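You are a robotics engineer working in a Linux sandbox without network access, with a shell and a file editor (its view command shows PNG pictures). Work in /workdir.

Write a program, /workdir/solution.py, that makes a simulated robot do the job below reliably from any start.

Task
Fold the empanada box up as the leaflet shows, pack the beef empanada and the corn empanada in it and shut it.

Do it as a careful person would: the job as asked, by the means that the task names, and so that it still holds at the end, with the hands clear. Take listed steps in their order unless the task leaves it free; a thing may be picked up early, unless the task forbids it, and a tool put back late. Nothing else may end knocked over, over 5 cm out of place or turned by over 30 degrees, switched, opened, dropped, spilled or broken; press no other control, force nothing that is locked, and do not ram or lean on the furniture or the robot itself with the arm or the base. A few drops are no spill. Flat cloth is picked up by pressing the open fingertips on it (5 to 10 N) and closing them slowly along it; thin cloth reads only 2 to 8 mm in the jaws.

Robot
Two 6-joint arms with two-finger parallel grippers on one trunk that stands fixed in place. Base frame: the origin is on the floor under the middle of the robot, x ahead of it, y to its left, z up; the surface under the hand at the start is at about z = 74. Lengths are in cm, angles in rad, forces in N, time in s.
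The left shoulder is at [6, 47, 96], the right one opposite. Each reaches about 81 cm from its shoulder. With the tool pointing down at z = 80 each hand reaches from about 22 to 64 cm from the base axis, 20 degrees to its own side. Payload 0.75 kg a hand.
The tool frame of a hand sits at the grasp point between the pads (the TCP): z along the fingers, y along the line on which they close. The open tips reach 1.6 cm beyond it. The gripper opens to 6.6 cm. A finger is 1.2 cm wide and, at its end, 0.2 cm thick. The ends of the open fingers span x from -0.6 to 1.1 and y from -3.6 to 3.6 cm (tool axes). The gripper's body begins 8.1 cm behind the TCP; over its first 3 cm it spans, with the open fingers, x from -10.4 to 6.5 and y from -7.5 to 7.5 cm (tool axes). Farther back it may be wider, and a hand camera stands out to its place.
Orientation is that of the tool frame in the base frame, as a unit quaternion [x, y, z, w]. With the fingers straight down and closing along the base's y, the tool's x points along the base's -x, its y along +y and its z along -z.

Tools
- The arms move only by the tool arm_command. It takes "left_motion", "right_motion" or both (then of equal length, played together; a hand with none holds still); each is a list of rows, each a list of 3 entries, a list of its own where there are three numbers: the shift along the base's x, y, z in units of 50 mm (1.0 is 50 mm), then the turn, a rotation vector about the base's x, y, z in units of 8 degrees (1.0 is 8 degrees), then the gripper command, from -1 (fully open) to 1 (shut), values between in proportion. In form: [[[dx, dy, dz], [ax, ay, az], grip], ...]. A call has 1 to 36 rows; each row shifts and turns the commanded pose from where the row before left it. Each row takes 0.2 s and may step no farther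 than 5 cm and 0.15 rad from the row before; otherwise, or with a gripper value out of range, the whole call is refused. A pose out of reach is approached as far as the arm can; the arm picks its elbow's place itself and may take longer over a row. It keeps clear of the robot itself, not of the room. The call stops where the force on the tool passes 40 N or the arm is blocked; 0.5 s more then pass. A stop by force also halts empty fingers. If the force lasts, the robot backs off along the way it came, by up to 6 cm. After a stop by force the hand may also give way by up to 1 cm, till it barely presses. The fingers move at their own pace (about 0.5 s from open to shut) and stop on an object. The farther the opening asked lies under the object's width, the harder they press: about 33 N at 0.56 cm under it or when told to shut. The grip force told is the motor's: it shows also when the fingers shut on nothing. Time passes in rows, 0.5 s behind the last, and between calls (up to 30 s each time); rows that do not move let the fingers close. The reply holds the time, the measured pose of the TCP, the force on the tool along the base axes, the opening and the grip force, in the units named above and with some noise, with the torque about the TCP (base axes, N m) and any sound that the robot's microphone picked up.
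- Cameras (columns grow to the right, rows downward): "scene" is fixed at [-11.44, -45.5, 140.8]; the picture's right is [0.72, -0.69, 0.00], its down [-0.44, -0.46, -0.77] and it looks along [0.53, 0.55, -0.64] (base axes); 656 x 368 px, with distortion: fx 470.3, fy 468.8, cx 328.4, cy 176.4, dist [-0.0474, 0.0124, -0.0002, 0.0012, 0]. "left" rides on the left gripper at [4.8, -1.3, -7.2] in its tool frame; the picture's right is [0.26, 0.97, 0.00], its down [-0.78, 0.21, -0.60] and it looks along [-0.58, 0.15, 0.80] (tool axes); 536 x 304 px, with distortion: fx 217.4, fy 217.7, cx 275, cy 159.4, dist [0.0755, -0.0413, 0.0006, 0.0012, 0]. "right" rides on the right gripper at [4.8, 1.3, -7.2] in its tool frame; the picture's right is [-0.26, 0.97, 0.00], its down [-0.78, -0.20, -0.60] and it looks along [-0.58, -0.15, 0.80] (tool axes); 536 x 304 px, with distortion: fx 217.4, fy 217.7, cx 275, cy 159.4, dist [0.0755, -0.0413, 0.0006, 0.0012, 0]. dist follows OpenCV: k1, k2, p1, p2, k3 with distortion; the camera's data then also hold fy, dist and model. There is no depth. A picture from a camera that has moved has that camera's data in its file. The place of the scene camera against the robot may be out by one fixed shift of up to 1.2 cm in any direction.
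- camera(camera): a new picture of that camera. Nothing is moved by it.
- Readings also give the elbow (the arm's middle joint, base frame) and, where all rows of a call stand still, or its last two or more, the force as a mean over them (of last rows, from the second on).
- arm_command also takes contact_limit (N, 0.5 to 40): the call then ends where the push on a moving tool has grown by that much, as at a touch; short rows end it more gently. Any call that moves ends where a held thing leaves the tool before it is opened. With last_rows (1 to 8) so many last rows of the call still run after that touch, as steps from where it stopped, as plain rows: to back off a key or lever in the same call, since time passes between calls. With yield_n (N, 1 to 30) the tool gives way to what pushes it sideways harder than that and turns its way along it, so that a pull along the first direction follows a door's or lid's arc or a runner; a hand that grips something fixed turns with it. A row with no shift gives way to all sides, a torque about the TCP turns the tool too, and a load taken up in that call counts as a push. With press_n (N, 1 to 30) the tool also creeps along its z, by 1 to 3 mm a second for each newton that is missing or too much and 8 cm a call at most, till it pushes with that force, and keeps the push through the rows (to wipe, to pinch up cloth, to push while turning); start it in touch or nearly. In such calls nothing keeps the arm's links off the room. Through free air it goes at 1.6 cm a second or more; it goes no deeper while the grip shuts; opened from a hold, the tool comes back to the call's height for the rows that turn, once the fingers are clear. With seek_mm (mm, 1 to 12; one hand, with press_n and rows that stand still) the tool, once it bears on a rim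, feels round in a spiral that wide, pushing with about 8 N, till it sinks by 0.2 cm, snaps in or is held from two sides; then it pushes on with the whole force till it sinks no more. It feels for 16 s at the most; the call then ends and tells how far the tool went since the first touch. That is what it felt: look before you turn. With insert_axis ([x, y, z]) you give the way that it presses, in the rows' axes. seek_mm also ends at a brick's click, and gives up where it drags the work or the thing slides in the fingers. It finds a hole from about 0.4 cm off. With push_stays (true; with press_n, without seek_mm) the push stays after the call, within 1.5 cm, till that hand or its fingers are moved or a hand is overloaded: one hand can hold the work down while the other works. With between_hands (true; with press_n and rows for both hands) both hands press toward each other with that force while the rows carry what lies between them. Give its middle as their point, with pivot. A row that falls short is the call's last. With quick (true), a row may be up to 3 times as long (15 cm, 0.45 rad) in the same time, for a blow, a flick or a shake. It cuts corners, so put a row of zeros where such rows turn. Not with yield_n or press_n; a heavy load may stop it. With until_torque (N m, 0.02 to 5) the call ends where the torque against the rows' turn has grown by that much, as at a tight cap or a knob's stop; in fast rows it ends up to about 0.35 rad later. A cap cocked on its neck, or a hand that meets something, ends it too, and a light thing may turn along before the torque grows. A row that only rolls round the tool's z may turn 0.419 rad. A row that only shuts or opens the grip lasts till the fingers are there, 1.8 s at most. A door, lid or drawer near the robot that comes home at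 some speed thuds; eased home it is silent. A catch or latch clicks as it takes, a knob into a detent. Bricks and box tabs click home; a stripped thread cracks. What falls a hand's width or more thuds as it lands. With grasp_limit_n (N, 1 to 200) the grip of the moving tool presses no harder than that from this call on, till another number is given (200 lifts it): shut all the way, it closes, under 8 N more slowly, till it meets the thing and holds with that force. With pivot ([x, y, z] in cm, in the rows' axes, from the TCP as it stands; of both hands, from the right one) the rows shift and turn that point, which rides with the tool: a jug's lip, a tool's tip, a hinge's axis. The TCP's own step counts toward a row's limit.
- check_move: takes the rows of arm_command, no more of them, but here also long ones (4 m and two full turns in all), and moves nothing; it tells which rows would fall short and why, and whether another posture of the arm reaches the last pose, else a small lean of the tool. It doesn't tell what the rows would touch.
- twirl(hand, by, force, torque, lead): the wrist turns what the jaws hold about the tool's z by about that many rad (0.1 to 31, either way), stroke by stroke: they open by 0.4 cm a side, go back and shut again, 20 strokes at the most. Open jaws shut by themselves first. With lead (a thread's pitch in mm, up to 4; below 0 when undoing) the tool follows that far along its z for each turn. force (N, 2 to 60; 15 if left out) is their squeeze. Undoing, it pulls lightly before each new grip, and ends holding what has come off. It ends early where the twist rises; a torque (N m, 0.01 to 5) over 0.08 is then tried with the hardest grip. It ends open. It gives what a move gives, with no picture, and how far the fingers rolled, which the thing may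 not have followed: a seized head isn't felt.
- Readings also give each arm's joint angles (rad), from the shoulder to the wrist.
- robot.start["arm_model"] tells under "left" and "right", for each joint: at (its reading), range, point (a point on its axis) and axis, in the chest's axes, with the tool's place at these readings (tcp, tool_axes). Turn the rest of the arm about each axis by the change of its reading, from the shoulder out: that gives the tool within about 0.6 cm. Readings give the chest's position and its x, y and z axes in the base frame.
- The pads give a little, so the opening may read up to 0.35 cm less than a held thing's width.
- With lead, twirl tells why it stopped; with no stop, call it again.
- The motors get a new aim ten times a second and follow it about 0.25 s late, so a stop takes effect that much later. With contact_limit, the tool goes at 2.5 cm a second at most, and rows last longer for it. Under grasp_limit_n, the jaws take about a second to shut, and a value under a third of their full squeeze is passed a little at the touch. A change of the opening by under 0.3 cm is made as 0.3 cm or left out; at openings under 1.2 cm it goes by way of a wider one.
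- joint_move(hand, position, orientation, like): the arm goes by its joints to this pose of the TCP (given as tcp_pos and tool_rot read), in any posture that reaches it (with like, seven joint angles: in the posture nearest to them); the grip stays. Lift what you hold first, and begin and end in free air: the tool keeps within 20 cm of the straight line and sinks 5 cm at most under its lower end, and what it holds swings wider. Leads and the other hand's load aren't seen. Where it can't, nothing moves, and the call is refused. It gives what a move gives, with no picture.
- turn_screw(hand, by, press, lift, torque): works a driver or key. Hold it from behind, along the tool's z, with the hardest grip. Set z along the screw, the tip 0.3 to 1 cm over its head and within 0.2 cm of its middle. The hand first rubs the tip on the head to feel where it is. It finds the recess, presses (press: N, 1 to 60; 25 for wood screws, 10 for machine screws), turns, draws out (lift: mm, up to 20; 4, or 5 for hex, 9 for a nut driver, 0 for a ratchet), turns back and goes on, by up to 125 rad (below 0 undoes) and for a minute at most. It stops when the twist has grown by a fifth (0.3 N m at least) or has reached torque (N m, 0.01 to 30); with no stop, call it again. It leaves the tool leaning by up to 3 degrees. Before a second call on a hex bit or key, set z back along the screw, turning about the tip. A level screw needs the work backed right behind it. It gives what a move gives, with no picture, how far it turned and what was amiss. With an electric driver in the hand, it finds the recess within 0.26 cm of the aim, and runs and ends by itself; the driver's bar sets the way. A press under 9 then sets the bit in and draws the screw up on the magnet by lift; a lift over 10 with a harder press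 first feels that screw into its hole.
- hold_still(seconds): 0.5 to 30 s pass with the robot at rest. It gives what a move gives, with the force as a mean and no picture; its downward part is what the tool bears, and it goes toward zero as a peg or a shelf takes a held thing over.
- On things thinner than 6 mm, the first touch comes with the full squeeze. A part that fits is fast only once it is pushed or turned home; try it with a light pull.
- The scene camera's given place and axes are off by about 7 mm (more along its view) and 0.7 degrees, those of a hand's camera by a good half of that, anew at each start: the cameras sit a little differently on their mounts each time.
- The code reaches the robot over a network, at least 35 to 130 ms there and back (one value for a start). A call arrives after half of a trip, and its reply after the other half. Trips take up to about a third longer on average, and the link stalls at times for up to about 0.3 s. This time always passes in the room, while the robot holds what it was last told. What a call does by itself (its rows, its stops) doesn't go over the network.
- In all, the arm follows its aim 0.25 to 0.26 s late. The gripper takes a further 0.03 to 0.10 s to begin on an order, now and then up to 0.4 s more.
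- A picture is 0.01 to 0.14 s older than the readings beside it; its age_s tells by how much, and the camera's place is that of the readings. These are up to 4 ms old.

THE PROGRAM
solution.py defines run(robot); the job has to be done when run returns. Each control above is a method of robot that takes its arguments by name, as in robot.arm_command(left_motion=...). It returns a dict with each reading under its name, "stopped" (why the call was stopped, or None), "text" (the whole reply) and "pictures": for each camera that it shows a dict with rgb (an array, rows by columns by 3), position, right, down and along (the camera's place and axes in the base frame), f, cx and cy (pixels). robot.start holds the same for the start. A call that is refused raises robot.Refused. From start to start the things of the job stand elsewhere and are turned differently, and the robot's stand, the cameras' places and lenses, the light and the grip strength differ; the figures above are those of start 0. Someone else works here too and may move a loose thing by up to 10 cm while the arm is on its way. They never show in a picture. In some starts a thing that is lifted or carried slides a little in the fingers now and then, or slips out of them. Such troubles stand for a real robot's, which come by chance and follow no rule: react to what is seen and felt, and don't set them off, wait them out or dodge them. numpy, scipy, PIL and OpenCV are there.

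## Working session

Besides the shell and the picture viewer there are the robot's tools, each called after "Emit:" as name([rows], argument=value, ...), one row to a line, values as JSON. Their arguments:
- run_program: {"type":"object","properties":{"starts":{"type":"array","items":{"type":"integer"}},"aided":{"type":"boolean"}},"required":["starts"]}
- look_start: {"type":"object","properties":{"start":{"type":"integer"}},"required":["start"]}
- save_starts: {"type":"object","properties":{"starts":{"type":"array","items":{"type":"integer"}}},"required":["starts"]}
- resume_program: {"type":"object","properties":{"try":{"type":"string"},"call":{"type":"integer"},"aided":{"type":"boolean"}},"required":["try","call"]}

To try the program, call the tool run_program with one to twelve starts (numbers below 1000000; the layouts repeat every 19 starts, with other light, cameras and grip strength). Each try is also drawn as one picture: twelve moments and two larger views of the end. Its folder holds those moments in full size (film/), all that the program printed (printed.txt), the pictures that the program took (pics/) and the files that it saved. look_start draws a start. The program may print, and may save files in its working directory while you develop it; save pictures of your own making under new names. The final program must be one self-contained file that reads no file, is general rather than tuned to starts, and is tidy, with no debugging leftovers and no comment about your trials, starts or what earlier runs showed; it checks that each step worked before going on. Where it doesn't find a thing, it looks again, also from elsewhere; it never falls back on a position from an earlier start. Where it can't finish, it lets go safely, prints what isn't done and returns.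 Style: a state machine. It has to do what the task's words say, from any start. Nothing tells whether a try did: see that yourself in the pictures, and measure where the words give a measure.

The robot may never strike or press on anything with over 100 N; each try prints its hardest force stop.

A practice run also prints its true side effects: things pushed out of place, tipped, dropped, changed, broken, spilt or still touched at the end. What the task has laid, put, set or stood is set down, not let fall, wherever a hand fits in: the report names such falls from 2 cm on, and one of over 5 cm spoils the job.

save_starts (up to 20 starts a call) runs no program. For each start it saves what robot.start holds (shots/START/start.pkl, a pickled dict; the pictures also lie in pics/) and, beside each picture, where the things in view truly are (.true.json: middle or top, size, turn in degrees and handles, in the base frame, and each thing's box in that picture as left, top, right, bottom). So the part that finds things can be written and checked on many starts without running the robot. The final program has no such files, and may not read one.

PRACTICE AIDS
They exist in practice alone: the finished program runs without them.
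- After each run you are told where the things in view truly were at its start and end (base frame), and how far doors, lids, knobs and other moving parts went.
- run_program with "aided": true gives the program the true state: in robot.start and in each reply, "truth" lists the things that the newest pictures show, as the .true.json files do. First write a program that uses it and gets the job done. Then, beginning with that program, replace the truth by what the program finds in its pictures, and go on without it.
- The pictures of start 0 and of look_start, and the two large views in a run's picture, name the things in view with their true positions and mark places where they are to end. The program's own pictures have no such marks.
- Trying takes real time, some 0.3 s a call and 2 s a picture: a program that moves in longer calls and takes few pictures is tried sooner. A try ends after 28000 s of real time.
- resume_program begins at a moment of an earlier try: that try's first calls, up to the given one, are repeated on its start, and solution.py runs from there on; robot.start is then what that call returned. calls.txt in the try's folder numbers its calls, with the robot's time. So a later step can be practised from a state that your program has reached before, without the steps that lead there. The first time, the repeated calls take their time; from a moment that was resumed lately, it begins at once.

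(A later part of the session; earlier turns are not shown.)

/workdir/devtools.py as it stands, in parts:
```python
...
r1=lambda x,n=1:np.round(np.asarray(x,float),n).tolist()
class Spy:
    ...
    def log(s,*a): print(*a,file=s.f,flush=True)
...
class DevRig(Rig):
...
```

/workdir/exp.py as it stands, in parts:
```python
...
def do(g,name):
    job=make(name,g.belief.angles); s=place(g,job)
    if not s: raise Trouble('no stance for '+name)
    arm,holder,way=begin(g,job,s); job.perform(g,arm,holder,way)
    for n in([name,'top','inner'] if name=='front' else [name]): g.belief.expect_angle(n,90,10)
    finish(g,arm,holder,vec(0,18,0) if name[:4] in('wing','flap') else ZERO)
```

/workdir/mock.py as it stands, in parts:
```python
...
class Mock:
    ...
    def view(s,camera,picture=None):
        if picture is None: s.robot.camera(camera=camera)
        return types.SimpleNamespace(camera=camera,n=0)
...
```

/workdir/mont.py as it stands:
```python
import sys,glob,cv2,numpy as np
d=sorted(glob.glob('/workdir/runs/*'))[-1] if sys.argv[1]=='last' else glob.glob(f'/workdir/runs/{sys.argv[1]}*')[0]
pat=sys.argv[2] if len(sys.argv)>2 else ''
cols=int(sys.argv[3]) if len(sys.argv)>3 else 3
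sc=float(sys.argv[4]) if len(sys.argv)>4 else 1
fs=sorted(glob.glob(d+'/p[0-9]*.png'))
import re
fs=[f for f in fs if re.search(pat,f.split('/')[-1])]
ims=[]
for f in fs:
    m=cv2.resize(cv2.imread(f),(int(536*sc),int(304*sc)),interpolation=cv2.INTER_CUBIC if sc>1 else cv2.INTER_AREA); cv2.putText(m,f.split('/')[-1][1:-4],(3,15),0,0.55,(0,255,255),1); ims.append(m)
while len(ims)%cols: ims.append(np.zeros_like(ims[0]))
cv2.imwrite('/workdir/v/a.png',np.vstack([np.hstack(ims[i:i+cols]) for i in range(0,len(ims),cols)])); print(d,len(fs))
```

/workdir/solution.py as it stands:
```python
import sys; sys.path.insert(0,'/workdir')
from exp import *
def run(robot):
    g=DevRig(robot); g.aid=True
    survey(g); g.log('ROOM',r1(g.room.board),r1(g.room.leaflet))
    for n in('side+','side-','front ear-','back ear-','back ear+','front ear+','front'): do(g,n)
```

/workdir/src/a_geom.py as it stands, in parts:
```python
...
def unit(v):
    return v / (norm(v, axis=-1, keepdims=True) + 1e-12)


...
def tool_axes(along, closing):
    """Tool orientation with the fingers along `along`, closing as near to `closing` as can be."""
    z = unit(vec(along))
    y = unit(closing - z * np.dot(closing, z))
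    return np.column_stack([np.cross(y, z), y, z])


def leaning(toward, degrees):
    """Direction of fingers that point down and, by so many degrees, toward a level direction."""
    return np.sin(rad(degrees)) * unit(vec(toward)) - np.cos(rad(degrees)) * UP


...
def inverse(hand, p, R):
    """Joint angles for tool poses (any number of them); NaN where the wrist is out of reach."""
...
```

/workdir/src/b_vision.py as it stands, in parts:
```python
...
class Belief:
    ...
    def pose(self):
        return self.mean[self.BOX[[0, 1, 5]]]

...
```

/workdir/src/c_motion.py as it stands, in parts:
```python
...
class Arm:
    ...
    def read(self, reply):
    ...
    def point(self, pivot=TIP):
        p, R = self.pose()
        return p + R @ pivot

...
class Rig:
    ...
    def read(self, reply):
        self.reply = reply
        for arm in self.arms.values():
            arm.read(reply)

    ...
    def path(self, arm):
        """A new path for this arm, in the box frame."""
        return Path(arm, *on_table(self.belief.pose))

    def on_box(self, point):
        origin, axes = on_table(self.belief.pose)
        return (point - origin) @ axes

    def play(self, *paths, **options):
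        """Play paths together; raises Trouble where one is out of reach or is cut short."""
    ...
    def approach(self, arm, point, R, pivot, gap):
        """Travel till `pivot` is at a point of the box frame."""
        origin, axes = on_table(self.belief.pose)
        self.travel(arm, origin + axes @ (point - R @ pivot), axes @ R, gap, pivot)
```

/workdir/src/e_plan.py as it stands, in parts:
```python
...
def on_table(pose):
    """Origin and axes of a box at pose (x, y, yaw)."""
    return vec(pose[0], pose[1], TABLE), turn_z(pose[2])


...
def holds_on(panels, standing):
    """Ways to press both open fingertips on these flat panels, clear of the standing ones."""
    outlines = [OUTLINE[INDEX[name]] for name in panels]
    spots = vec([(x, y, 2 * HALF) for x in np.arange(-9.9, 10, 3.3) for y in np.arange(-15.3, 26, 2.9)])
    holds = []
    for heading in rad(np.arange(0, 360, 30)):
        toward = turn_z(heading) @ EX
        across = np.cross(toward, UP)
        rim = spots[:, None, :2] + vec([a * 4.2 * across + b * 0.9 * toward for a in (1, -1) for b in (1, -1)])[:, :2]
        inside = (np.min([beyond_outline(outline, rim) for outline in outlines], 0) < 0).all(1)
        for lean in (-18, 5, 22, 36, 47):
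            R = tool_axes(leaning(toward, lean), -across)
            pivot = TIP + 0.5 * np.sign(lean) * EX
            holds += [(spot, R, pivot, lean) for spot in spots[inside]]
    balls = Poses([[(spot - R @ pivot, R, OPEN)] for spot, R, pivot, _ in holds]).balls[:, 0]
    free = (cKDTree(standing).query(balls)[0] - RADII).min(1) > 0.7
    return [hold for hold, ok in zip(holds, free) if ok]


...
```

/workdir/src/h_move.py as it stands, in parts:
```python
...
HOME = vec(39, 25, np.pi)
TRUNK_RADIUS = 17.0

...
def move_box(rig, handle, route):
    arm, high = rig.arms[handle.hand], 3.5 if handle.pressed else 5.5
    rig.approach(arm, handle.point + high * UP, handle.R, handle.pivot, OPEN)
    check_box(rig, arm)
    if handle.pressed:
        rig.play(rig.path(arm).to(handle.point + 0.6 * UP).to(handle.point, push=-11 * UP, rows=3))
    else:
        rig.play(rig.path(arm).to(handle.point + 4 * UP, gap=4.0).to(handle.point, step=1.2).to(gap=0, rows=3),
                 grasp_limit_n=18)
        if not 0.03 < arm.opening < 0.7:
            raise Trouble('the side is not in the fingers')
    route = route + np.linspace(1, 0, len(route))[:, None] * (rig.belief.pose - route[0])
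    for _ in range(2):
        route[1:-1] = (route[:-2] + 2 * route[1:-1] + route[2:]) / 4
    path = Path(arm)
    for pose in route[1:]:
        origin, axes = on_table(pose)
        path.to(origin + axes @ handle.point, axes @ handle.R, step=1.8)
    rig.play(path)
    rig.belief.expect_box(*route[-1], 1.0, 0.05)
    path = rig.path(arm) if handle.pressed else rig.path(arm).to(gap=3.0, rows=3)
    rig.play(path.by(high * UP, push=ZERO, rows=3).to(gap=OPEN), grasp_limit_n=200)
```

```bash
cd /workdir && ./ll 200
```

```text
/workdir/runs/020_start0
3 look s ok 423/456 d[0.96, 0.18],-0.3 err[0.5, 1.3],-0 | 41.8,21.8,164  | 
0 look s ok 419/457 d[-0.01, 0.02],0.0 err[0.5, 1.3],-0 | 41.8,21.8,164  | 
0 look r BAD 44/116 d[0.0, 0.0],0.0 err[0.5, 1.3],-0 | 41.8,21.8,164  | 
0 look l ok 341/363 d[0.02, -1.08],-0.2 err[0.5, 0.2],-0 | 41.8,21.8,164  | 
5 look l ok 351/369 d[-0.27, -0.21],0.1 err[0.2, -0.0],-0 | 41.8,21.8,164  | 
8 look l ok 331/398 d[-0.11, -0.05],0.1 err[0.1, -0.1],-0 | 41.8,21.8,164  | 
11 look l ok 315/355 d[-0.0, 0.04],0.0 err[0.1, -0.0],-0 | 41.8,21.8,164  | 
14 look l ok 296/324 d[-0.01, -0.02],0.0 err[0.1, -0.0],-0 | 41.8,21.8,164  | 
18 look r ok 284/313 d[0.02, 0.16],0.1 err[0.1, 0.1],-0 | 41.8,21.8,164  | 
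21 look r ok 290/302 d[0.02, 0.02],0.0 err[0.1, 0.1],-0 | 41.8,21.8,164  | 
23 look r ok 319/335 d[0.12, -0.01],0.2 err[0.3, 0.1],0 | 41.8,21.8,164  | 
25 look r ok 350/407 d[0.03, 0.0],0.0 err[0.3, 0.1],0 | 41.8,21.8,164  | 
ROOM [36.9, -26.0, 0.4] [62.9, 15.2, -0.1]
MOVE left [-0.0, 5.0, 0.3] True [42.1, 21.9, 164.1] -> [45.1, 17.9, 164.1] 4
29 look l ok 137/172 d[-0.1, -0.03],-0.1 err[0.2, 0.1],-0 | 41.8,21.8,164  | 
30 move_box |l e[0.25,-0.28,-0.12] 0.5 F[0,-2,16] | 41.8,21.8,164 
31 move_box |l e[0.17,0.79,-0.09] 0.9 F[-6,9,14] | 44.7,18.8,164 
32 move_box |l e[0.06,0.07,0.04] 0.1 F[0,-0,-3] | 44.7,18.8,164 
35 look l ok 232/256 d[-0.18, 0.68],0.3 err[0.2, -0.2],0 | 44.7,18.8,164  | 
JOB side+ 0.87 left (-4.5, 0, -1) hold [-3.3, 10.8, 0.3] 47 [-0.0, -0.7, -0.7]
38 begin |r e[0.23,0.06,0.12] 0.4 F[2,3,23] | 44.7,18.8,164 
40 look l ok 208/248 d[0.36, 0.1],0.2 err[0.6, -0.1],1 | 44.7,18.8,164  | 
41 lift_edge |l e[0.05,-0.11,0.01] 0.2 F[10,-3,14] | 44.7,18.8,164 
42 lift_edge |l e[-0.08,-0.46,0.03] 0.5 F[15,-2,4] |r e[4.1,-1.12,0.11] 4.9 F[0,3,25] | 44.9,18.7,164 
43 lift_edge |l e[-1.2,-0.85,0.21] 1.5 F[1,-0,-4] | 45.3,18.6,163 Eb-=0.5
44 lift_edge |l e[-0.04,-0.01,-0.08] 0.2 F[-0,1,1] |r e[0.79,-0.26,0.13] 1.2 F[0,1,23] | 45.3,18.6,163 
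45 perform |l e[-0.5,-0.57,-0.16] 0.8 F[4,-1,1] | 45.3,18.6,163 
46 perform |l e[0.3,-0.56,-0.34] 1.3 F[9,-4,18] | 45.3,18.6,163 
47 perform |l e[-0.05,0.07,-0.12] 0.3 F[1,-1,-3] | 45.3,18.6,163 
49 finish |r e[0.55,-0.12,0.15] 0.4 F[-3,-5,-5] | 45.3,18.6,163 
52 look l ok 240/336 d[0.31, -0.04],-1.5 err[0.3, 0.1],0 | 45.3,18.6,163  | 
MOVE left [-0.0, 5.0, 0.3] True [45.6, 18.7, 163.1] -> [36.6, 22.7, 163.1] 8
55 look l ok 134/161 d[-0.15, -0.06],-0.1 err[0.1, 0.0],-0 | 45.3,18.6,163  | 
56 move_box |l e[0.17,-0.32,-0.1] 0.5 F[1,-1,14] | 45.3,18.6,163 
57 move_box |l e[0.33,0.21,-0.07] 0.4 F[6,-3,4] | 39.3,21.5,164 
58 move_box |l e[0.1,-0.03,0] 0.3 F[1,0,-3] | 39.2,21.5,164 
61 look l ok 227/253 d[2.52, -1.28],0.5 err[-0.1, -0.1],-0 | 39.2,21.5,164  | 
MOVE left [-0.0, 5.0, 0.3] True [39.1, 21.4, 163.6] -> [36.1, 23.4, 163.6] 3
64 look l ok 135/168 d[0.1, 0.15],-0.0 err[0.0, 0.1],-0 | 39.2,21.5,164  | 
65 move_box |l e[0.2,-0.22,-0.11] 0.3 F[4,-2,18] | 39.2,21.5,164 
66 move_box |l e[0.17,0.24,-0.09] 0.4 F[4,-4,3] | 37.5,22.7,163 
67 move_box |l e[-0.02,-0.14,0.16] 0.3 F[-1,-1,-3] | 37.4,22.7,163 
70 look l ok 210/235 d[1.16, -0.73],-0.3 err[-0.1, -0.0],0 | 37.4,22.7,163  | 
MOVE left [-0.0, 5.0, 0.3] True [37.3, 22.7, 163.3] -> [37.3, 24.7, 163.3] 2
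73 look l ok 137/173 d[0.06, 0.09],0.1 err[-0.1, 0.1],0 | 37.4,22.7,163  | 
74 move_box |l e[0.38,-0.25,-0.09] 0.5 F[3,-2,14] | 37.4,22.7,163 
75 move_box |l e[-0.33,-0.28,-0.09] 0.3 F[3,-6,4] | 37.4,23.7,163 
76 move_box |l e[0.06,0.06,0.11] 0.3 F[1,-1,-3] | 37.3,23.8,163 
79 look l ok 215/249 d[-0.02, -0.85],-0.3 err[-0.1, 0.0],-0 | 37.3,23.8,163  | 
JOB side- 0.76 left (4.5, 30, -1) hold [-0.0, 10.8, 0.3] 47 [-0.4, -0.6, -0.7]
82 begin |r e[0.26,0.14,0.03] 0.1 F[-0,6,25] | 37.3,23.8,163 
84 look l ok 189/243 d[0.12, -0.01],0.3 err[0.1, 0.0],0 | 37.3,23.8,163  | 
85 lift_edge |l e[-0.16,0.02,-0.06] 0.1 F[3,-1,8] | 37.3,23.8,163 
86 lift_edge |l e[0.86,0.27,0.3] 2.0 F[-14,1,-3] |r e[-3.82,0.83,0.07] 4.2 F[-0,1,22] | 36.3,24.0,166 S-=1.7
87 lift_edge |l e[2.16,1.11,-0.7] 4.6 F[-8,3,-2] | 36.2,24.0,166 S-=0 Eb-=0
88 lift_edge |l e[0.05,-0.12,0.13] 0.4 F[10,-3,1] |r e[-0.11,0.07,0.04] 0.4 F[0,4,24] | 36.2,24.0,166 
89 perform |l e[1.13,0.28,-0.36] 2.4 F[-6,2,-2] | 36.2,24.0,166 
90 perform |l e[0.59,-0.02,-0.37] 1.1 F[2,-2,19] o6.42/0 | 36.2,24.0,166 
91 perform |l e[-0.01,-0.25,0.1] 0.2 F[-0,-0,-3] | 36.2,24.0,166 
93 finish |r e[0.25,0.07,0.12] 0.2 F[1,-7,-3] | 36.2,24.0,166 
96 look l ok 220/303 d[-0.96, 0.39],2.6 err[0.2, 0.2],-0 | 36.2,24.0,166  | 
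JOB front ear- 0.79 left (0, 1) hold [-0.0, 10.8, 0.3] 47 [-0.4, -0.6, -0.7]
99 begin |r e[-0.11,0.02,0.04] 0.3 F[-0,-3,20] | 36.2,24.0,166 
101 look l ok 154/174 d[0.04, 0.02],-0.2 err[0.2, 0.2],-0 | 36.2,24.0,166  | 
102 perform |l e[-0.47,0.43,0.12] 1.1 F[5,-1,1] | 36.2,24.0,166 
103 perform |l e[-0.11,-0.07,0.02] 0.2 F[3,-1,1] | 36.2,24.0,166 
104 perform |l e[0.01,-0.09,-0.06] 0.2 F[-0,0,-3] | 36.2,24.0,166 
106 finish |r e[0.19,-0.05,0.08] 0.5 F[-1,-7,-3] | 36.2,24.0,166 
109 look l ok 211/275 d[-0.08, -0.08],0.1 err[0.2, 0.1],-0 | 36.2,24.0,166  | 
JOB back ear- 0.99 left (0, -1) hold [-3.3, 22.4, 0.3] -18 [-0.2, -0.3, -1.0]
113 begin |r e[-0.14,0.56,-0.02] 0.7 F[0,3,25] | 36.2,24.0,166 
115 look l ok 210/243 d[-0.06, -0.2],0.2 err[0.1, -0.1],-0 | 36.2,24.0,166  | 
116 perform |l e[-0.86,-0.98,-0.07] 1.0 F[-0,-1,-1] | 36.2,24.0,166 
117 perform |l e[-0.19,-0.28,0.11] 0.6 F[-3,2,-2] | 36.2,24.0,166 
118 perform |l e[-0.16,-0.14,0.06] 0.4 F[-1,-0,-3] | 36.2,24.0,166 
120 finish |r e[-0.17,-0.06,0.09] 0.4 F[0,1,-2] | 36.3,24.0,166 
124 look l ok 213/280 d[0.05, 0.26],-0.2 err[0.0, 0.2],-0 | 36.3,24.0,166  | 
MOVE left [-0.0, 5.0, 0.3] True [36.3, 24.2, 165.9] -> [43.8, 24.2, 165.9] 6
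127 look l ok 135/173 d[-0.09, -0.09],-0.1 err[-0.0, 0.1],-0 | 36.3,24.0,166  | 
128 move_box |l e[0.07,-0.3,-0.08] 0.4 F[1,-2,16] | 36.3,24.0,166 
129 move_box |l e[-0.98,-0.83,-0.13] 1.5 F[-8,2,12] | 41.9,23.0,167 
130 move_box |l e[-0.33,0.01,0.07] 0.6 F[-1,-0,-4] | 42.0,23.2,168 
133 look l ok 242/265 d[-1.85, -0.95],1.8 err[-0.0, 0.1],-0 | 42.0,23.2,168  | 
JOB back ear+ 0.76 left (18, 1) hold [3.3, 16.6, 0.3] -18 [-0.0, -0.3, -1.0]
136 begin |r e[0.13,0.41,-0.01] 1.1 F[2,1,28] | 42.0,23.2,168 
138 look l ok 106/138 d[0.16, -0.07],0.4 err[0.2, -0.0],-0 | 42.0,23.2,168  | 
139 perform |l e[0.26,-0.33,-0.25] 0.8 F[-4,3,-3] | 42.0,23.2,168 
140 perform |l e[-0.07,-0.18,0.03] 0.2 F[-4,2,-3] | 42.0,23.2,168 
141 perform |l e[-0.17,-0.14,0.06] 0.5 F[0,-1,-3] | 42.0,23.2,168 
143 finish |r e[0.02,-0.21,0.05] 0.3 F[0,1,-3] | 42.1,23.4,168 
146 look l ok 215/276 d[0.1, 0.37],-0.4 err[0.2, 0.2],-0 | 42.1,23.4,168  | 
JOB front ear+ 0.70 left (0, 1) hold [3.3, 13.7, 0.3] 36 [-0.3, -0.5, -0.8]
149 begin |r e[-0.05,0.15,0.02] 1.0 F[-1,-0,26] | 42.1,23.4,168 
151 look l BAD 19/41 d[0.0, 0.0],0.0 err[0.2, 0.2],-0 | 42.1,23.4,168  | 
    g.approach(arm,*job.hover(way)); check_box(g,arm); return arm,holder,way
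                                     ~~~~~~~~~^^^^^^^
  File "/workdir/src/g_look.py", line 207, in check_box
    raise Moved('the box is not where it was')
sol.Moved: the box is not where it was
```

```bash
cd /workdir && cat runs/012_start8/solution.py | head -70; cut -c1-200 runs/012_start8/log.txt | head -60; ls runs/020_start0 | head -5; cat runs/020_start0/calls.txt | sed -n 36,48p | cut -c1-200
```

```text
import sys; sys.path.insert(0,'/workdir')
from ctl import *
def run(robot):
    d=Ctl(robot); c,B=d.box(); yaw=d.T['empanada box']['yaw']; L,R=d.L,d.Rr
    P=lambda x,y,z:c+B@A([x,y,z]); TIP=(0,0,1.6); LOW=(0,-3.3,1.6); R.at=A(LOW)
    az=yaw-90; up=A([0,0,1]); u=-B[:,1]; x=-1; W=3.6; C=P(x,26.45,0)
    d.jm(L,P(x,15,12),tool(az+180,30,0)); d.jm(R,P(x,29,12),tool(az,25,90))
    d.go('L above',L,P(x,18,2),g=-1,piv=TIP)
    d.go('L down',L,P(x,18,0.4),piv=TIP,step=0.7)
    d.go('L press',L,f=(0,0,-22),n=3)
    push=9
    d.go('R above',R,C-u*(W+1.3)+2*up,tool(az,20,90),-1,piv=LOW,f=(0,0,0))
    d.go('R down',R,C-u*(W+1.3)-0.1*up,piv=LOW,step=0.7)
    z=R.tip(LOW)[2]-74; d.log('z',z); C=C+z*up
    d.go('R light',R,C-u*(W+1.3),piv=LOW,step=0.7)
    d.go('R in',R,C-u*(W-0.7),piv=LOW,step=0.3)
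    s=(R.tip(LOW)-C)@u+W; d.log('s',s); C=C+s*u
    d.play('push',{R:d.line(R,C-u*W,piv=LOW,n=4,f=u*push),L:d.line(L,n=4,f=-u*push*0.5-22*up)})
    d.pic('right')
    def arc(a0,a1,n,Rt,along,normal,off=0):
        out=[]
        for t in rad(np.linspace(a0,a1,n+1)[1:]):
            e=-u*np.cos(t)+up*np.sin(t); m=u*np.sin(t)+up*np.cos(t)
            out.append((C+W*e+off*Rt[:,2]-Rt@A(LOW),Rt,-1,-e*along+m*normal*min(1,t/0.2)))
        return out
    d.play('lift',{R:arc(0,20,4,R.aR,push,3)})
    d.play('lift',{R:arc(20,35,3,R.aR,push,3)})
    d.go('rel',R,n=4,f=(0,0,0))
    d.go('R back',R,R.aim(LOW)-1.5*u,piv=LOW)
    d.pic('right')
    a0=d.T['empanada box lid flap']['now']; Rt=tool(az,35,90)
    d.go('under',R,C-u*(W+1)+0.2*up,Rt,piv=LOW,step=1)
    p=arc(a0,a0,1,Rt,0,0,off=0.9)[0]
    d.go('under',R,p[0],step=0.5)
    for a1 in (60,90,110,130,150):
        d.play(f'fold{a1}',{R:arc(a0,a1,6,Rt,1,2,off=0.9)})
        if a1 in(90,130): d.pic('right')
        d.play('back',{R:arc(a1,a1-45,5,Rt,0,0,off=0.9)}); a0=a1-45
    d.pic('right')
    d.go('wait',R,n=36)
    d.go('wait',R,n=36)
3 L above |l e[0.01, -0.08, -0.01] 0.1 F[-2, 4, 3] | box [32.3, 15.6, 74.1] y173 t0 
4 L down |l e[-0.11, 0.2, -0.47] 0.6 F[-3, 5, 7] | box [32.4, 15.4, 74.2] y173 t0 
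5 L press |l e[-0.16, 0.25, -0.4] 0.5 F[1, 1, 25] | box [32.4, 15.4, 74.2] y173 t0 
6 R above |r e[-0.02, -0.01, -0.14] 0.5 F[-3, -4, 2] | box [32.4, 15.4, 74.2] y173 t0 
7 R down |r e[0.0, -0.15, -0.22] 0.5 F[-2, -1, 7] | box [32.4, 15.4, 74.2] y173 t0 
z 0.10418349348164213
8 R light |r e[-0.03, -0.15, -0.09] 0.7 F[2, 2, -3] | box [32.4, 15.4, 74.2] y173 t0 
9 R in |r e[-0.05, 0.68, -0.0] 0.7 F[-4, -10, 7] | box [32.4, 15.4, 74.2] y173 t0 
s 0.0010177397908286423
10 push |r e[-0.11, -0.0, -0.04] 0.5 F[1, -8, 2] |l e[-0.17, 0.23, -0.39] 0.7 F[2, 7, 26] | box [32.4, 15.4, 74.2] y173 t0 
11 pic right box [32.4, 15.4, 74.2] y173 t0 
12 lift |r e[-0.07, 0.07, 0.4] 1.0 F[-1, -13, -4] | box [32.4, 15.4, 74.2] y173 t0 Flap=12
13 lift |r e[-0.04, 0.19, 0.35] 1.0 F[-2, -14, -2] | box [32.4, 15.4, 74.2] y173 t0 Flap=27
14 rel |r e[-0.05, -0.14, -0.13] 0.4 F[0, 1, -4] | box [32.4, 15.4, 74.2] y173 t0 Flap=8
15 R back |r e[-0.04, -0.04, -0.06] 0.4 F[3, 3, -2] | box [32.4, 15.4, 74.2] y173 t0 Flap=8
16 pic right box [32.4, 15.4, 74.2] y173 t0 Flap=8
17 under |r e[0.21, 0.03, -0.01] 0.9 F[0, 1, 2] | box [32.4, 15.4, 74.2] y173 t0 Flap=8
18 under |r e[-0.18, 0.68, -0.07] 0.7 F[-6, -13, 11] | box [32.4, 15.4, 74.2] y173 t0 Flap=14
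19 fold60 |r e[-0.21, 0.42, 0.35] 0.5 F[1, -6, -5] | box [32.4, 15.4, 74.2] y173 t0 Flap=63
20 back |r e[0.14, -0.14, -0.09] 0.3 F[0, 2, 2] | box [32.4, 15.4, 74.2] y173 t0 Flap=29
21 fold90 |r e[0.13, 0.2, 0.24] 0.3 F[-2, -6, 2] | box [32.4, 15.4, 74.2] y173 t0 Flap=107
22 pic right box [32.4, 15.4, 74.2] y173 t0 Flap=108
23 back |r e[0.2, -0.02, 0.02] 0.1 F[0, 1, 2] | box [32.4, 15.4, 74.2] y173 t0 Flap=55
24 fold110 |r e[0.02, 0.72, 0.0] 0.6 F[-11, -26, 13] | box [32.3, 15.4, 74.2] y173 t0 Flap=118
25 back |r e[0.02, -0.01, -0.05] 0.3 F[3, 3, -3] | box [32.3, 15.4, 74.2] y173 t0 Flap=81
26 fold130 |r e[-0.55, 1.39, -0.5] 0.4 F[3, 0, -1] | box [32.6, 15.8, 74.2] y174 t0 Flap=120 stopped in row 6 (right hand): the force on the tool passed its limit at 46 N (the readings are from after 
27 pic right box [32.6, 15.8, 74.2] y174 t0 Flap=120
28 back |r e[-0.34, -0.18, -0.93] 1.4 F[3, 3, -2] | box [32.7, 15.8, 74.2] y174 t0 Flap=94
29 fold150 |r e[-1.64, 0.68, -1.9] 2.7 F[-8, -29, 22] | box [33.8, 16.9, 74.2] y175 t0 Flap=65
30 back |r e[-0.18, -0.13, -0.82] 0.9 F[2, 4, -2] | box [33.7, 16.6, 74.2] y175 t0 Flap=65
31 pic right box [33.7, 16.6, 74.2] y175 t0 Flap=65
32 wait |r e[-0.15, -0.09, -0.87] 0.9 F[2, 3, -2] | box [33.7, 16.6, 74.2] y175 t0 Flap=65
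33 wait |r e[-0.13, -0.06, -0.92] 0.9 F[1, 2, -2] | box [33.7, 16.6, 74.2] y175 t0 Flap=65
calls.txt
film
film.png
log.txt
p000_left.png
36 107.7 s arm_command
37 113.5 s arm_command
38 115.0 s arm_command
39 118.8 s arm_command
40 118.8 s camera
41 120.7 s arm_command
42 123.0 s arm_command
43 124.9 s arm_command
44 126.7 s arm_command
45 130.3 s arm_command
46 133.8 s arm_command
47 136.4 s arm_command
48 140.0 s arm_command
```

```bash
cd /workdir && python3 mont.py last 'p0(35|40|52|84)_' 2 1.3
```

```text
/workdir/runs/020_start0 4
```

View /workdir/v/a.png

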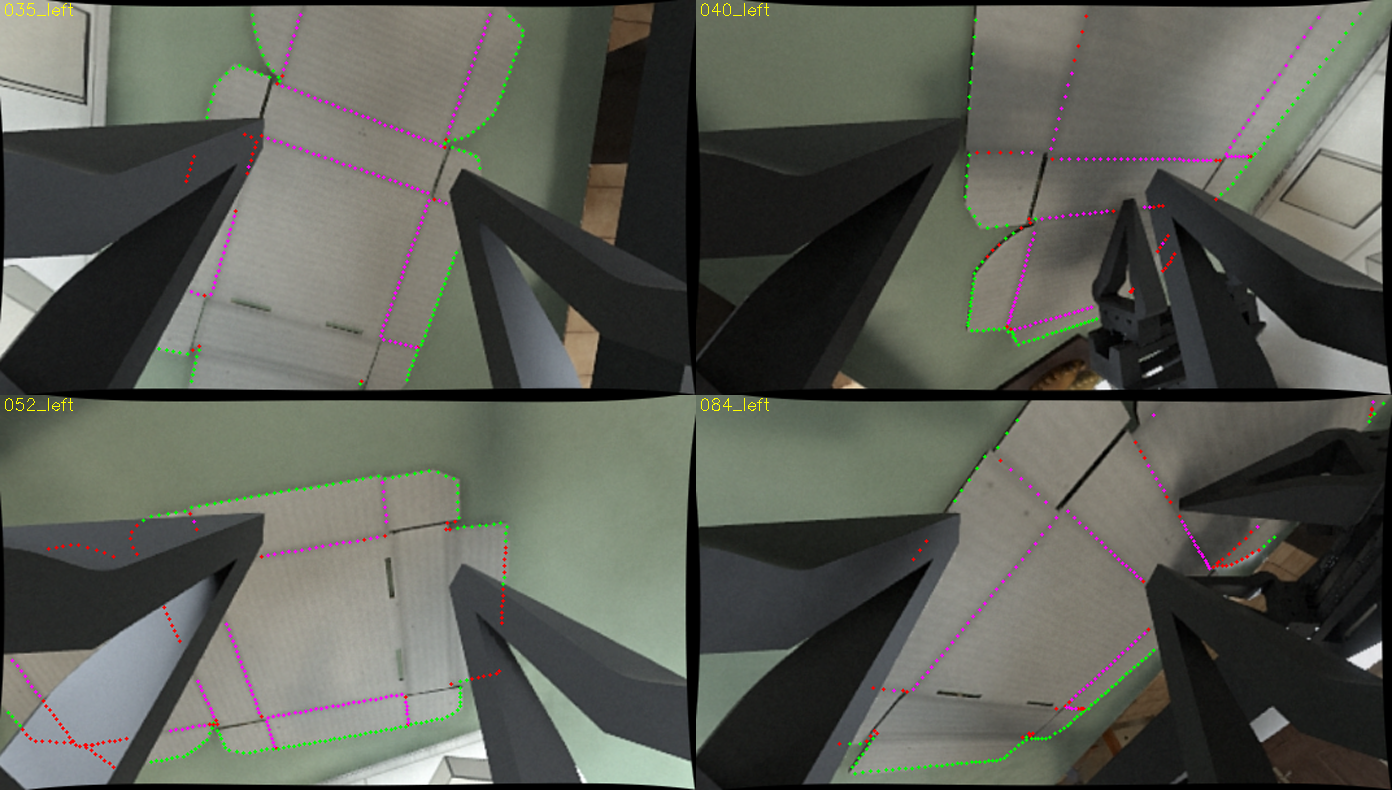

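```bash
cd /workdir && cat > solution.py <<'EOF'
import sys; sys.path.insert(0,'/workdir')
from exp import *
def run(robot):
    g=DevRig(robot,('020',38)); g.aid=True; R=g.right
    def probe(tag,d,steps):
        p0=g.on_box(R.point(R.pivot)); done=0
        for s in steps:
            try: g.play(g.path(R).by(d*(s-done),rows=2),tag=f'{tag} {s}')
            except Trouble: pass
            done=s
    probe('x47',EX,(1,2,4,0))
    probe('y47',EY,(0.3,0.6,1.2,0))
    g.play(g.path(R).to(push=ZERO,rows=2).by(3*UP))
    for lean,gap in((20,OPEN),(0,OPEN),(20,0)):
        Rt=tool_axes(leaning(-EY,lean),EX); piv=TIP+0.5*np.sign(lean)*EX; spot=vec(0,19,0.3)
        g.approach(R,spot+3*UP,Rt,piv,gap)
        g.play(g.path(R).to(spot+0.6*UP).to(spot,push=-23*UP,rows=4))
        probe(f'x{lean}',EX,(1,2,4,0))
        probe(f'y{lean}',EY,(0.3,0.6,1.2,0))
        g.play(g.path(R).to(push=ZERO,rows=2).by(3*UP))
EOF
```

```text
(no output)
```

Emit:
resume_program(try="020_start0", call=38, aided=true)

```text
start 0: the program ran to its end; ended at 163 s after 42 calls; force stops 0; side effects: none; picture: runs/021_start0/film.png
truly, at the start (base frame, cm): empanada box middle [41.8, 21.8, 74.1], turned 164.0 degrees; beef empanada middle [34.4, -21.6, 76.1], turned 32.0 degrees; empanada box inside top [41.7, 21.7, 74.3], turned 164.0 degrees; corn empanada middle [38.7, -30.7, 76.1], turned 17.0 degrees; serving board middle [36.5, -26.1, 74.4], turned 25.0 degrees; empanada box lid flap middle [34.0, -5.3, 74.1], turned to 0.0 degrees (shut 90.0, open 0.0); empanada box left lid wing middle [45.4, 0.4, 74.1], turned to 0.0 degrees (shut 90.0, open 0.0); empanada box lid middle [36.5, 3.3, 74.1], turned to 0.0 degrees (shut 90.0, open 0.0); empanada box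 right back ear middle [29.1, 15.2, 74.1], turned to 0.0 degrees (shut 90.0, open 0.0); empanada box back wall middle [39.1, 12.3, 74.1], turned to -0.0 degrees (shut 90.0, open 0.0); empanada box right lid wing middle [27.3, 5.6, 74.1], turned to 0.0 degrees (shut 90.0, open 0.0); empanada box right side middle [31.8, 24.7, 74.1], turned to 0.0 degrees (shut 90.0, open 0.0); empanada box left back ear middle [49.1, 9.5, 74.1], turned to 0.0 degrees (shut 90.0, open 0.0); empanada box left side middle [51.8, 19.0, 74.1], turned to 0.0 degrees (shut 90.0, open 0.0); empanada box front wall middle [44.5, 31.4, 74.1], turned to -0.0 degrees (shut 90.0, open 0.0); empanada box right front ear middle [34.6, 34.5, 74.1], turned to -0.0 degrees (shut 90.0, open 0.0)
truly, at the end (base frame, cm): empanada box middle [44.2, 20.9, 74.2], turned 163.0 degrees; beef empanada middle [34.4, -21.6, 76.1], turned 32.0 degrees; empanada box inside top [44.1, 20.8, 74.3], turned 163.0 degrees; corn empanada middle [38.7, -30.7, 76.1], turned 17.0 degrees; empanada box lid middle [38.4, 2.5, 74.1], turned to 0.0 degrees (shut 90.0, open 0.0); empanada box lid flap middle [35.7, -6.1, 74.2], turned to 0.1 degrees (shut 90.0, open 0.0); empanada box left lid wing middle [47.3, -0.6, 74.2], turned to 0.1 degrees (shut 90.0, open 0.0); empanada box right lid wing middle [29.3, 5.0, 74.2], turned to 0.1 degrees (shut 90.0, open 0.0); empanada box back wall middle [41.2, 11.4, 74.2], turned to -0.0 degrees (shut 90.0, open 0.0); empanada box left back ear middle [51.1, 8.4, 74.2], turned to 0.0 degrees (shut 90.0, open 0.0); empanada box right back ear middle [31.3, 14.6, 74.2], turned to 0.0 degrees (shut 90.0, open 0.0); empanada box left side middle [54.1, 17.8, 74.2], turned to 0.0 degrees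 (shut 90.0, open 0.0); empanada box right side middle [34.2, 24.0, 74.2], turned to 0.0 degrees (shut 90.0, open 0.0); serving board middle [36.5, -26.1, 74.4], turned 25.0 degrees; empanada box right front ear middle [37.3, 33.7, 74.2], turned to 0.0 degrees (shut 90.0, open 0.0); empanada box front wall middle [47.1, 30.4, 74.2], turned to 0.0 degrees (shut 90.0, open 0.0)
truly, parts that move: empanada box lid flap turns from 90 (shut) to 0 (open) degrees: 0 at the start, 0 to 0.1 on the way, 0.1 at the end; empanada box left lid wing turns from 90 (shut) to 0 (open) degrees: 0 at the start, 0 to 0.1 on the way, 0.1 at the end; empanada box lid turns from 90 (shut) to 0 (open) degrees: 0 at the start, 0 to 0.4 on the way, 0 at the end; empanada box right back ear turns from 90 (shut) to 0 (open) degrees: 0 at the start, 0 to 0 on the way, 0 at the end; empanada box back wall turns from 90 (shut) to 0 (open) degrees: -0 at the start, -0.1 to -0 on the way, -0 at the end; empanada box right lid wing turns from 90 (shut) to 0 (open) degrees: 0 at the start, 0 to 0.1 on the way, 0.1 at the end; empanada box right side turns from 90 (shut) to 0 (open) degrees: 0 at the start, 0 to 0.1 on the way, 0 at the end; empanada box left back ear turns from 90 (shut) to 0 (open) degrees: 0 at the start, 0 to 0 on the way, 0 at the end
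```

```bash
cd /workdir && ./ll 200
```

```text
/workdir/runs/021_start0
39 x47 1 |r e[0.35,0.24,0.1] 0.8 F[-3,-4,14] | 44.7,18.8,164 
40 x47 2 |r e[0.25,0.27,0.1] 0.8 F[-2,-5,16] | 44.7,18.8,164 
41 x47 4 |r e[0.33,0.32,0.11] 0.8 F[-2,-3,15] | 44.7,18.8,164 
42 x47 0 |r e[-0.03,0.22,0.12] 0.5 F[3,5,24] | 44.7,18.8,164 
43 y47 0.3 |r e[0.13,0.24,0.11] 0.5 F[-1,-4,16] | 44.7,18.8,164 
44 y47 0.6 |r e[0.33,0.27,0.09] 0.8 F[-3,-4,16] | 44.7,18.8,164 
45 y47 1.2 |r e[0.55,0.01,0.05] 0.8 F[-2,-10,13] | 44.5,18.6,165 
46 y47 0 |r e[-0.84,0.8,0.05] 0.7 F[4,16,28] | 44.8,19.0,164 
47 run |r e[-0.11,-0.09,0.19] 0.7 F[-3,-6,-4] | 45.0,19.4,164 
49 run |r e[0.11,0.52,-0] 1.0 F[1,3,25] | 45.0,19.4,164 
50 x20 1 |r e[-0.87,0.56,-0.01] 0.8 F[-6,-9,12] | 45.0,19.4,164 
51 x20 2 |r e[-1.51,0.93,-0.03] 1.2 F[-7,-8,13] | 44.8,19.1,163 
52 x20 4 |r e[-2.5,1.35,-0.04] 2.3 F[-9,-6,14] | 44.1,18.9,162 
53 x20 0 |r e[1.11,0.67,0.04] 2.1 F[8,15,31] | 44.3,19.6,163 
54 y20 0.3 |r e[1.15,0.39,0.04] 2.1 F[3,-3,17] | 44.3,19.6,163 
55 y20 0.6 |r e[1.17,0.08,0.01] 1.8 F[1,-7,14] | 44.3,19.6,163 
56 y20 1.2 |r e[1.19,-0.08,0.01] 1.8 F[-1,-11,12] | 44.2,19.3,163 
57 y20 0 |r e[0.94,0.67,0.01] 2.3 F[7,16,30] | 44.5,19.6,163 
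58 run |r e[0.56,-0.22,0.18] 0.9 F[-0,-1,-3] | 44.9,20.1,163 
60 run |r e[-0.09,0.43,-0.01] 0.9 F[-1,-0,31] | 44.9,20.1,163 
61 x0 1 |r e[-1.04,0.47,0] 0.6 F[-6,-6,15] | 44.9,20.1,163 
62 x0 2 |r e[-2.02,0.55,0] 1.6 F[-7,-8,14] | 44.9,20.1,163 
63 x0 4 |r e[-2.75,0.87,0.01] 2.4 F[-8,-7,14] | 44.0,20.0,162 
64 x0 0 |r e[0.99,0.29,0.01] 1.3 F[8,16,27] | 44.1,20.4,163 
65 y0 0.3 |r e[0.98,0.01,-0] 0.6 F[1,-5,15] | 44.1,20.4,163 
66 y0 0.6 |r e[0.97,-0.3,0.01] 0.3 F[-1,-10,14] | 44.1,20.4,163 
67 y0 1.2 |r e[0.96,-0.58,0] 0.8 F[-3,-12,12] | 44.0,20.1,163 
68 y0 0 |r e[0.74,0.34,0.01] 1.2 F[7,16,27] | 44.3,20.3,163 
69 run |r e[0.58,-0.15,0.24] 0.5 F[-0,1,-3] | 44.4,20.5,163 
71 run |r e[0.25,0.49,-0.01] 0.9 F[0,1,24] | 44.4,20.5,163 
72 x20 1 |r e[-0.72,0.54,-0.01] 1.0 F[-8,-9,12] | 44.4,20.5,163 
73 x20 2 |r e[-1.51,0.82,-0.03] 1.6 F[-7,-8,13] | 44.2,20.3,163 
74 x20 4 |r e[-2.41,1.26,-0.02] 2.2 F[-9,-6,13] | 43.3,20.1,162 
75 x20 0 |r e[1.37,0.66,-0.02] 2.5 F[7,15,31] | 43.5,20.6,162 
76 y20 0.3 |r e[1.38,0.36,-0.01] 2.0 F[3,-4,18] | 43.5,20.6,162 
77 y20 0.6 |r e[1.37,0.06,-0] 1.5 F[1,-9,14] | 43.5,20.6,162 
78 y20 1.2 |r e[1.31,-0.04,-0.01] 1.5 F[0,-9,13] | 43.4,20.1,162 
79 y20 0 |r e[1.15,0.76,-0.02] 2.6 F[6,17,31] | 43.7,20.4,162 
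80 run |r e[0.4,-0.19,0.06] 0.9 F[-0,1,-2] | 44.2,20.9,163 
```

```bash
cd /workdir && cat > solution.py <<'EOF'
import sys; sys.path.insert(0,'/workdir')
from exp import *
def run(robot):
    g=DevRig(robot,('020',38)); g.aid=True; R=g.right
    g.log('q',r1(R.q,2),r1(R.aim_q,2),r1(inverse('right',*R.commanded),2))
    def probe(tag,d,steps):
        p0=g.on_box(R.point(R.pivot)); done=0
        for s in steps:
            try: g.play(g.path(R).by(d*(s-done),rows=2),tag=f'{tag} {s}')
            except Trouble: pass
            done=s
    g.view('scene')
    g.play(g.path(R).to(push=ZERO,rows=2).by(3*UP))
    for lean,gap,cl in((47,OPEN,EX),(41,OPEN,EX),(35,OPEN,EX),(29,OPEN,EX),(45,0,EY),(30,0,EY)):
        Rt=tool_axes(leaning(-EY,lean),cl); piv=TIP+0.5*np.sign(lean)*EX if gap else TIP; spot=vec(0,19,0.3)
        g.approach(R,spot+3*UP,Rt,piv,gap)
        g.play(g.path(R).to(spot+0.6*UP).to(spot,push=-23*UP,rows=4)); g.log('q',r1(R.q,2),r1(R.pose()[1][:,0],2))
        if lean>44: g.view('scene')
        probe(f'x{lean}',EX,(2,0))
        g.play(g.path(R).to(push=ZERO,rows=2).by(3*UP))
EOF
```

```text
(no output)
```

Emit:
resume_program(try="020_start0", call=38, aided=true)

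```text
start 0: the program ran to its end; ended at 185 s after 37 calls; force stops 0; side effects: none; picture: runs/022_start0/film.png
truly, at the start (base frame, cm): empanada box middle [41.8, 21.8, 74.1], turned 164.0 degrees; beef empanada middle [34.4, -21.6, 76.1], turned 32.0 degrees; empanada box inside top [41.7, 21.7, 74.3], turned 164.0 degrees; corn empanada middle [38.7, -30.7, 76.1], turned 17.0 degrees; serving board middle [36.5, -26.1, 74.4], turned 25.0 degrees; empanada box lid flap middle [34.0, -5.3, 74.1], turned to 0.0 degrees (shut 90.0, open 0.0); empanada box left lid wing middle [45.4, 0.4, 74.1], turned to 0.0 degrees (shut 90.0, open 0.0); empanada box lid middle [36.5, 3.3, 74.1], turned to 0.0 degrees (shut 90.0, open 0.0); empanada box right back ear middle [29.1, 15.2, 74.1], turned to 0.0 degrees (shut 90.0, open 0.0); empanada box back wall middle [39.1, 12.3, 74.1], turned to -0.0 degrees (shut 90.0, open 0.0); empanada box right lid wing middle [27.3, 5.6, 74.1], turned to 0.0 degrees (shut 90.0, open 0.0); empanada box right side middle [31.8, 24.7, 74.1], turned to 0.0 degrees (shut 90.0, open 0.0); empanada box left back ear middle [49.1, 9.5, 74.1], turned to 0.0 degrees (shut 90.0, open 0.0); empanada box left side middle [51.8, 19.0, 74.1], turned to 0.0 degrees (shut 90.0, open 0.0); empanada box front wall middle [44.5, 31.4, 74.1], turned to -0.0 degrees (shut 90.0, open 0.0); empanada box right front ear middle [34.6, 34.5, 74.1], turned to -0.0 degrees (shut 90.0, open 0.0)
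truly, at the end (base frame, cm): empanada box middle [45.3, 19.5, 74.2], turned 163.0 degrees; beef empanada middle [34.4, -21.6, 76.1], turned 32.0 degrees; empanada box inside top [45.3, 19.3, 74.3], turned 163.0 degrees; empanada box lid middle [39.7, 1.0, 74.1], turned to 0.0 degrees (shut 90.0, open 0.0); empanada box lid flap middle [37.0, -7.5, 74.2], turned to 0.1 degrees (shut 90.0, open 0.0); empanada box right lid wing middle [30.6, 3.5, 74.2], turned to 0.1 degrees (shut 90.0, open 0.0); empanada box left lid wing middle [48.6, -2.0, 74.2], turned to 0.1 degrees (shut 90.0, open 0.0); empanada box back wall middle [42.4, 10.0, 74.2], turned to -0.0 degrees (shut 90.0, open 0.0); empanada box right back ear middle [32.5, 13.1, 74.2], turned to 0.0 degrees (shut 90.0, open 0.0); empanada box left back ear middle [52.4, 7.0, 74.2], turned to 0.0 degrees (shut 90.0, open 0.0); empanada box right side middle [35.4, 22.5, 74.2], turned to 0.0 degrees (shut 90.0, open 0.0); empanada box left side middle [55.3, 16.4, 74.2], turned to 0.0 degrees (shut 90.0, open 0.0); serving board middle [36.5, -26.1, 74.4], turned 25.0 degrees; empanada box right front ear middle [38.4, 32.3, 74.2], turned to 0.0 degrees (shut 90.0, open 0.0); empanada box front wall middle [48.2, 29.0, 74.2], turned to 0.0 degrees (shut 90.0, open 0.0); empanada box left front ear middle [58.2, 26.2, 74.2], turned to 0.0 degrees (shut 90.0, open 0.0)
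truly, parts that move: empanada box lid flap turns from 90 (shut) to 0 (open) degrees: 0 at the start, 0 to 0.1 on the way, 0.1 at the end; empanada box left lid wing turns from 90 (shut) to 0 (open) degrees: 0 at the start, 0 to 0.1 on the way, 0.1 at the end; empanada box lid turns from 90 (shut) to 0 (open) degrees: 0 at the start, 0 to 0.2 on the way, 0 at the end; empanada box right back ear turns from 90 (shut) to 0 (open) degrees: 0 at the start, 0 to 0 on the way, 0 at the end; empanada box back wall turns from 90 (shut) to 0 (open) degrees: -0 at the start, -0.1 to -0 on the way, -0 at the end; empanada box right lid wing turns from 90 (shut) to 0 (open) degrees: 0 at the start, 0 to 0.1 on the way, 0.1 at the end; empanada box right side turns from 90 (shut) to 0 (open) degrees: 0 at the start, 0 to 0.1 on the way, 0 at the end; empanada box left back ear turns from 90 (shut) to 0 (open) degrees: 0 at the start, 0 to 0 on the way, 0 at the end
```

```bash
cd /workdir && ./ll 200 | grep -v 'run |'; python3 mont.py last 'scene' 2 1.5
```

```text
/workdir/runs/022_start0
q [0.86, 1.0, 1.19, 1.04, 0.41, -1.36] [0.85, 1.01, 1.18, 1.03, 0.41, -1.35] [0.86, 1.06, 1.2, 1.02, 0.42, -1.36]
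q [0.84, 0.78, 1.68, 1.78, 0.36, -2.15] [-0.2, -0.66, -0.73]
44 x47 2 |r e[-0.52,0.36,0.05] 2.0 F[-2,-2,18] | 44.7,18.8,164 
45 x47 0 |r e[-0.49,0.34,0.05] 2.3 F[3,5,25] | 44.7,18.8,164 
q [0.86, 0.78, 1.62, 1.26, 0.33, -1.63] [-0.2, -0.73, -0.65]
49 x41 2 |r e[-1.63,0.63,0.04] 2.4 F[-6,-6,12] | 44.7,18.7,164 
50 x41 0 |r e[0.31,0.38,0.03] 0.4 F[6,15,29] | 44.7,18.8,164 
q [0.87, 0.78, 1.54, 0.73, 0.39, -1.1] [-0.22, -0.79, -0.57]
54 x35 2 |r e[-1.42,0.78,0.01] 0.9 F[-8,-6,13] | 44.5,18.7,163 
55 x35 0 |r e[0.47,0.57,0.03] 1.5 F[6,16,30] | 44.5,18.9,164 
q [0.89, 0.81, 1.44, 0.4, 0.52, -0.77] [-0.24, -0.85, -0.47]
59 x29 2 |r e[-1.39,0.91,-0.03] 1.2 F[-8,-6,14] | 44.6,18.7,163 
60 x29 0 |r e[0.52,0.76,0.04] 2.0 F[6,16,31] | 44.6,18.9,163 
q [0.85, 0.78, 1.7, 1.71, 0.34, 2.62] [0.96, -0.27, 0.01]
66 x45 2 |r e[-1.67,0.61,0.05] 2.9 F[-5,-8,12] | 45.1,19.2,163 
67 x45 0 |r e[0.26,0.37,0.04] 1.3 F[8,15,31] | 45.1,19.3,163 
q [0.88, 0.79, 1.51, 0.5, 0.46, -2.43] [0.96, -0.27, -0.01]
73 x30 2 |r e[-1.4,0.87,-0] 1.2 F[-7,-6,14] | 44.8,19.1,163 
74 x30 0 |r e[0.59,0.83,0.01] 1.8 F[6,15,32] | 44.8,19.1,163 
/workdir/runs/022_start0 3
```

View /workdir/v/a.png

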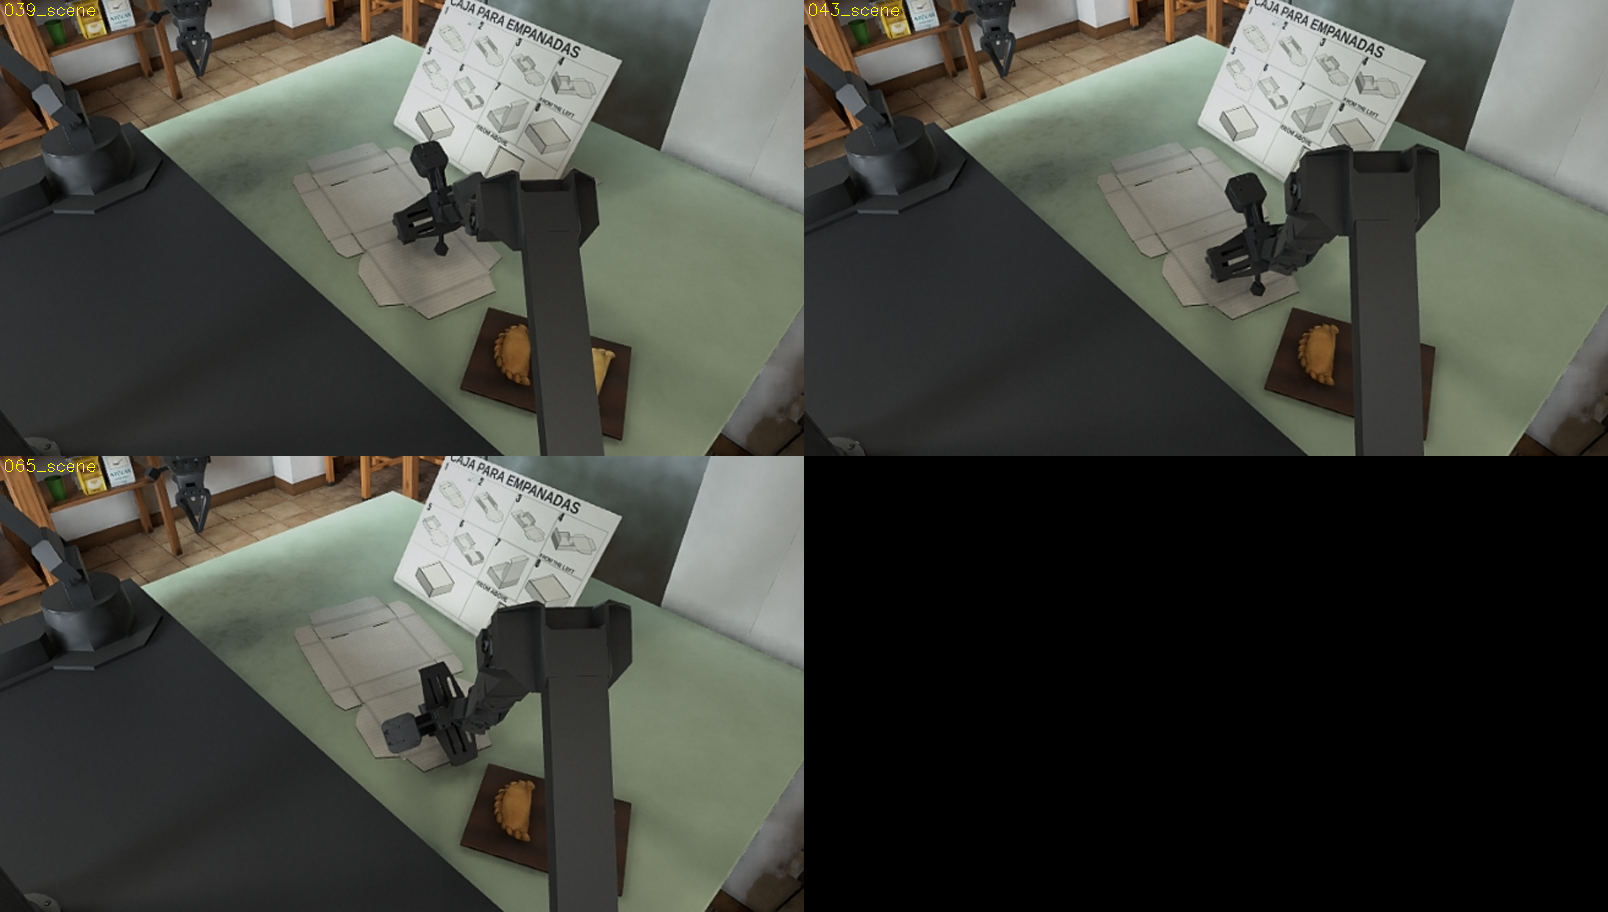

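```bash
cd /workdir
python3 - <<'EOF'
import re
p='/workdir/src/e_plan.py'; s=open(p).read()
s=s.replace("for lean in (-18, 5, 22, 36, 47):","for lean in (-18, 5, 20, 31, 40):")
open(p,'w').write(s)
p='/workdir/src/h_move.py'; s=open(p).read()
s=s.replace("to(handle.point, push=-11 * UP, rows=3))","to(handle.point, push=-DRAG_FORCE * UP, rows=3))")
s=s.replace("TRUNK_RADIUS = 17.0","TRUNK_RADIUS, DRAG_FORCE = 17.0, 17.0")
s=s.replace("""    for pose in route[1:]:
        origin, axes = on_table(pose)
        path.to(origin + axes @ handle.point, axes @ handle.R, step=1.8)
""","""    for before, pose in zip(route, route[1:]):
        origin, axes = on_table(pose)
        push = handle.pressed * DRAG_FORCE * (0.22 * unit((pose - before) * [1, 1, 0]) - UP)
        path.to(origin + axes @ handle.point, axes @ handle.R, push=push, step=1.4)
    path.to(push=-0.7 * handle.pressed * DRAG_FORCE * UP, rows=3)
""")
open(p,'w').write(s)
EOF
cat > solution.py <<'EOF'
import sys; sys.path.insert(0,'/workdir')
from exp import *
def run(robot):
    g=DevRig(robot,('020',26)); g.aid=True
    for n in('side+','side-'): do(g,n)
EOF
sed -n 24,29p runs/020_start0/calls.txt
```

```text
24 83.2 s arm_command
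25 83.2 s camera
26 87.5 s arm_command
27 90.4 s arm_command
28 95.2 s arm_command
29 95.2 s camera
```

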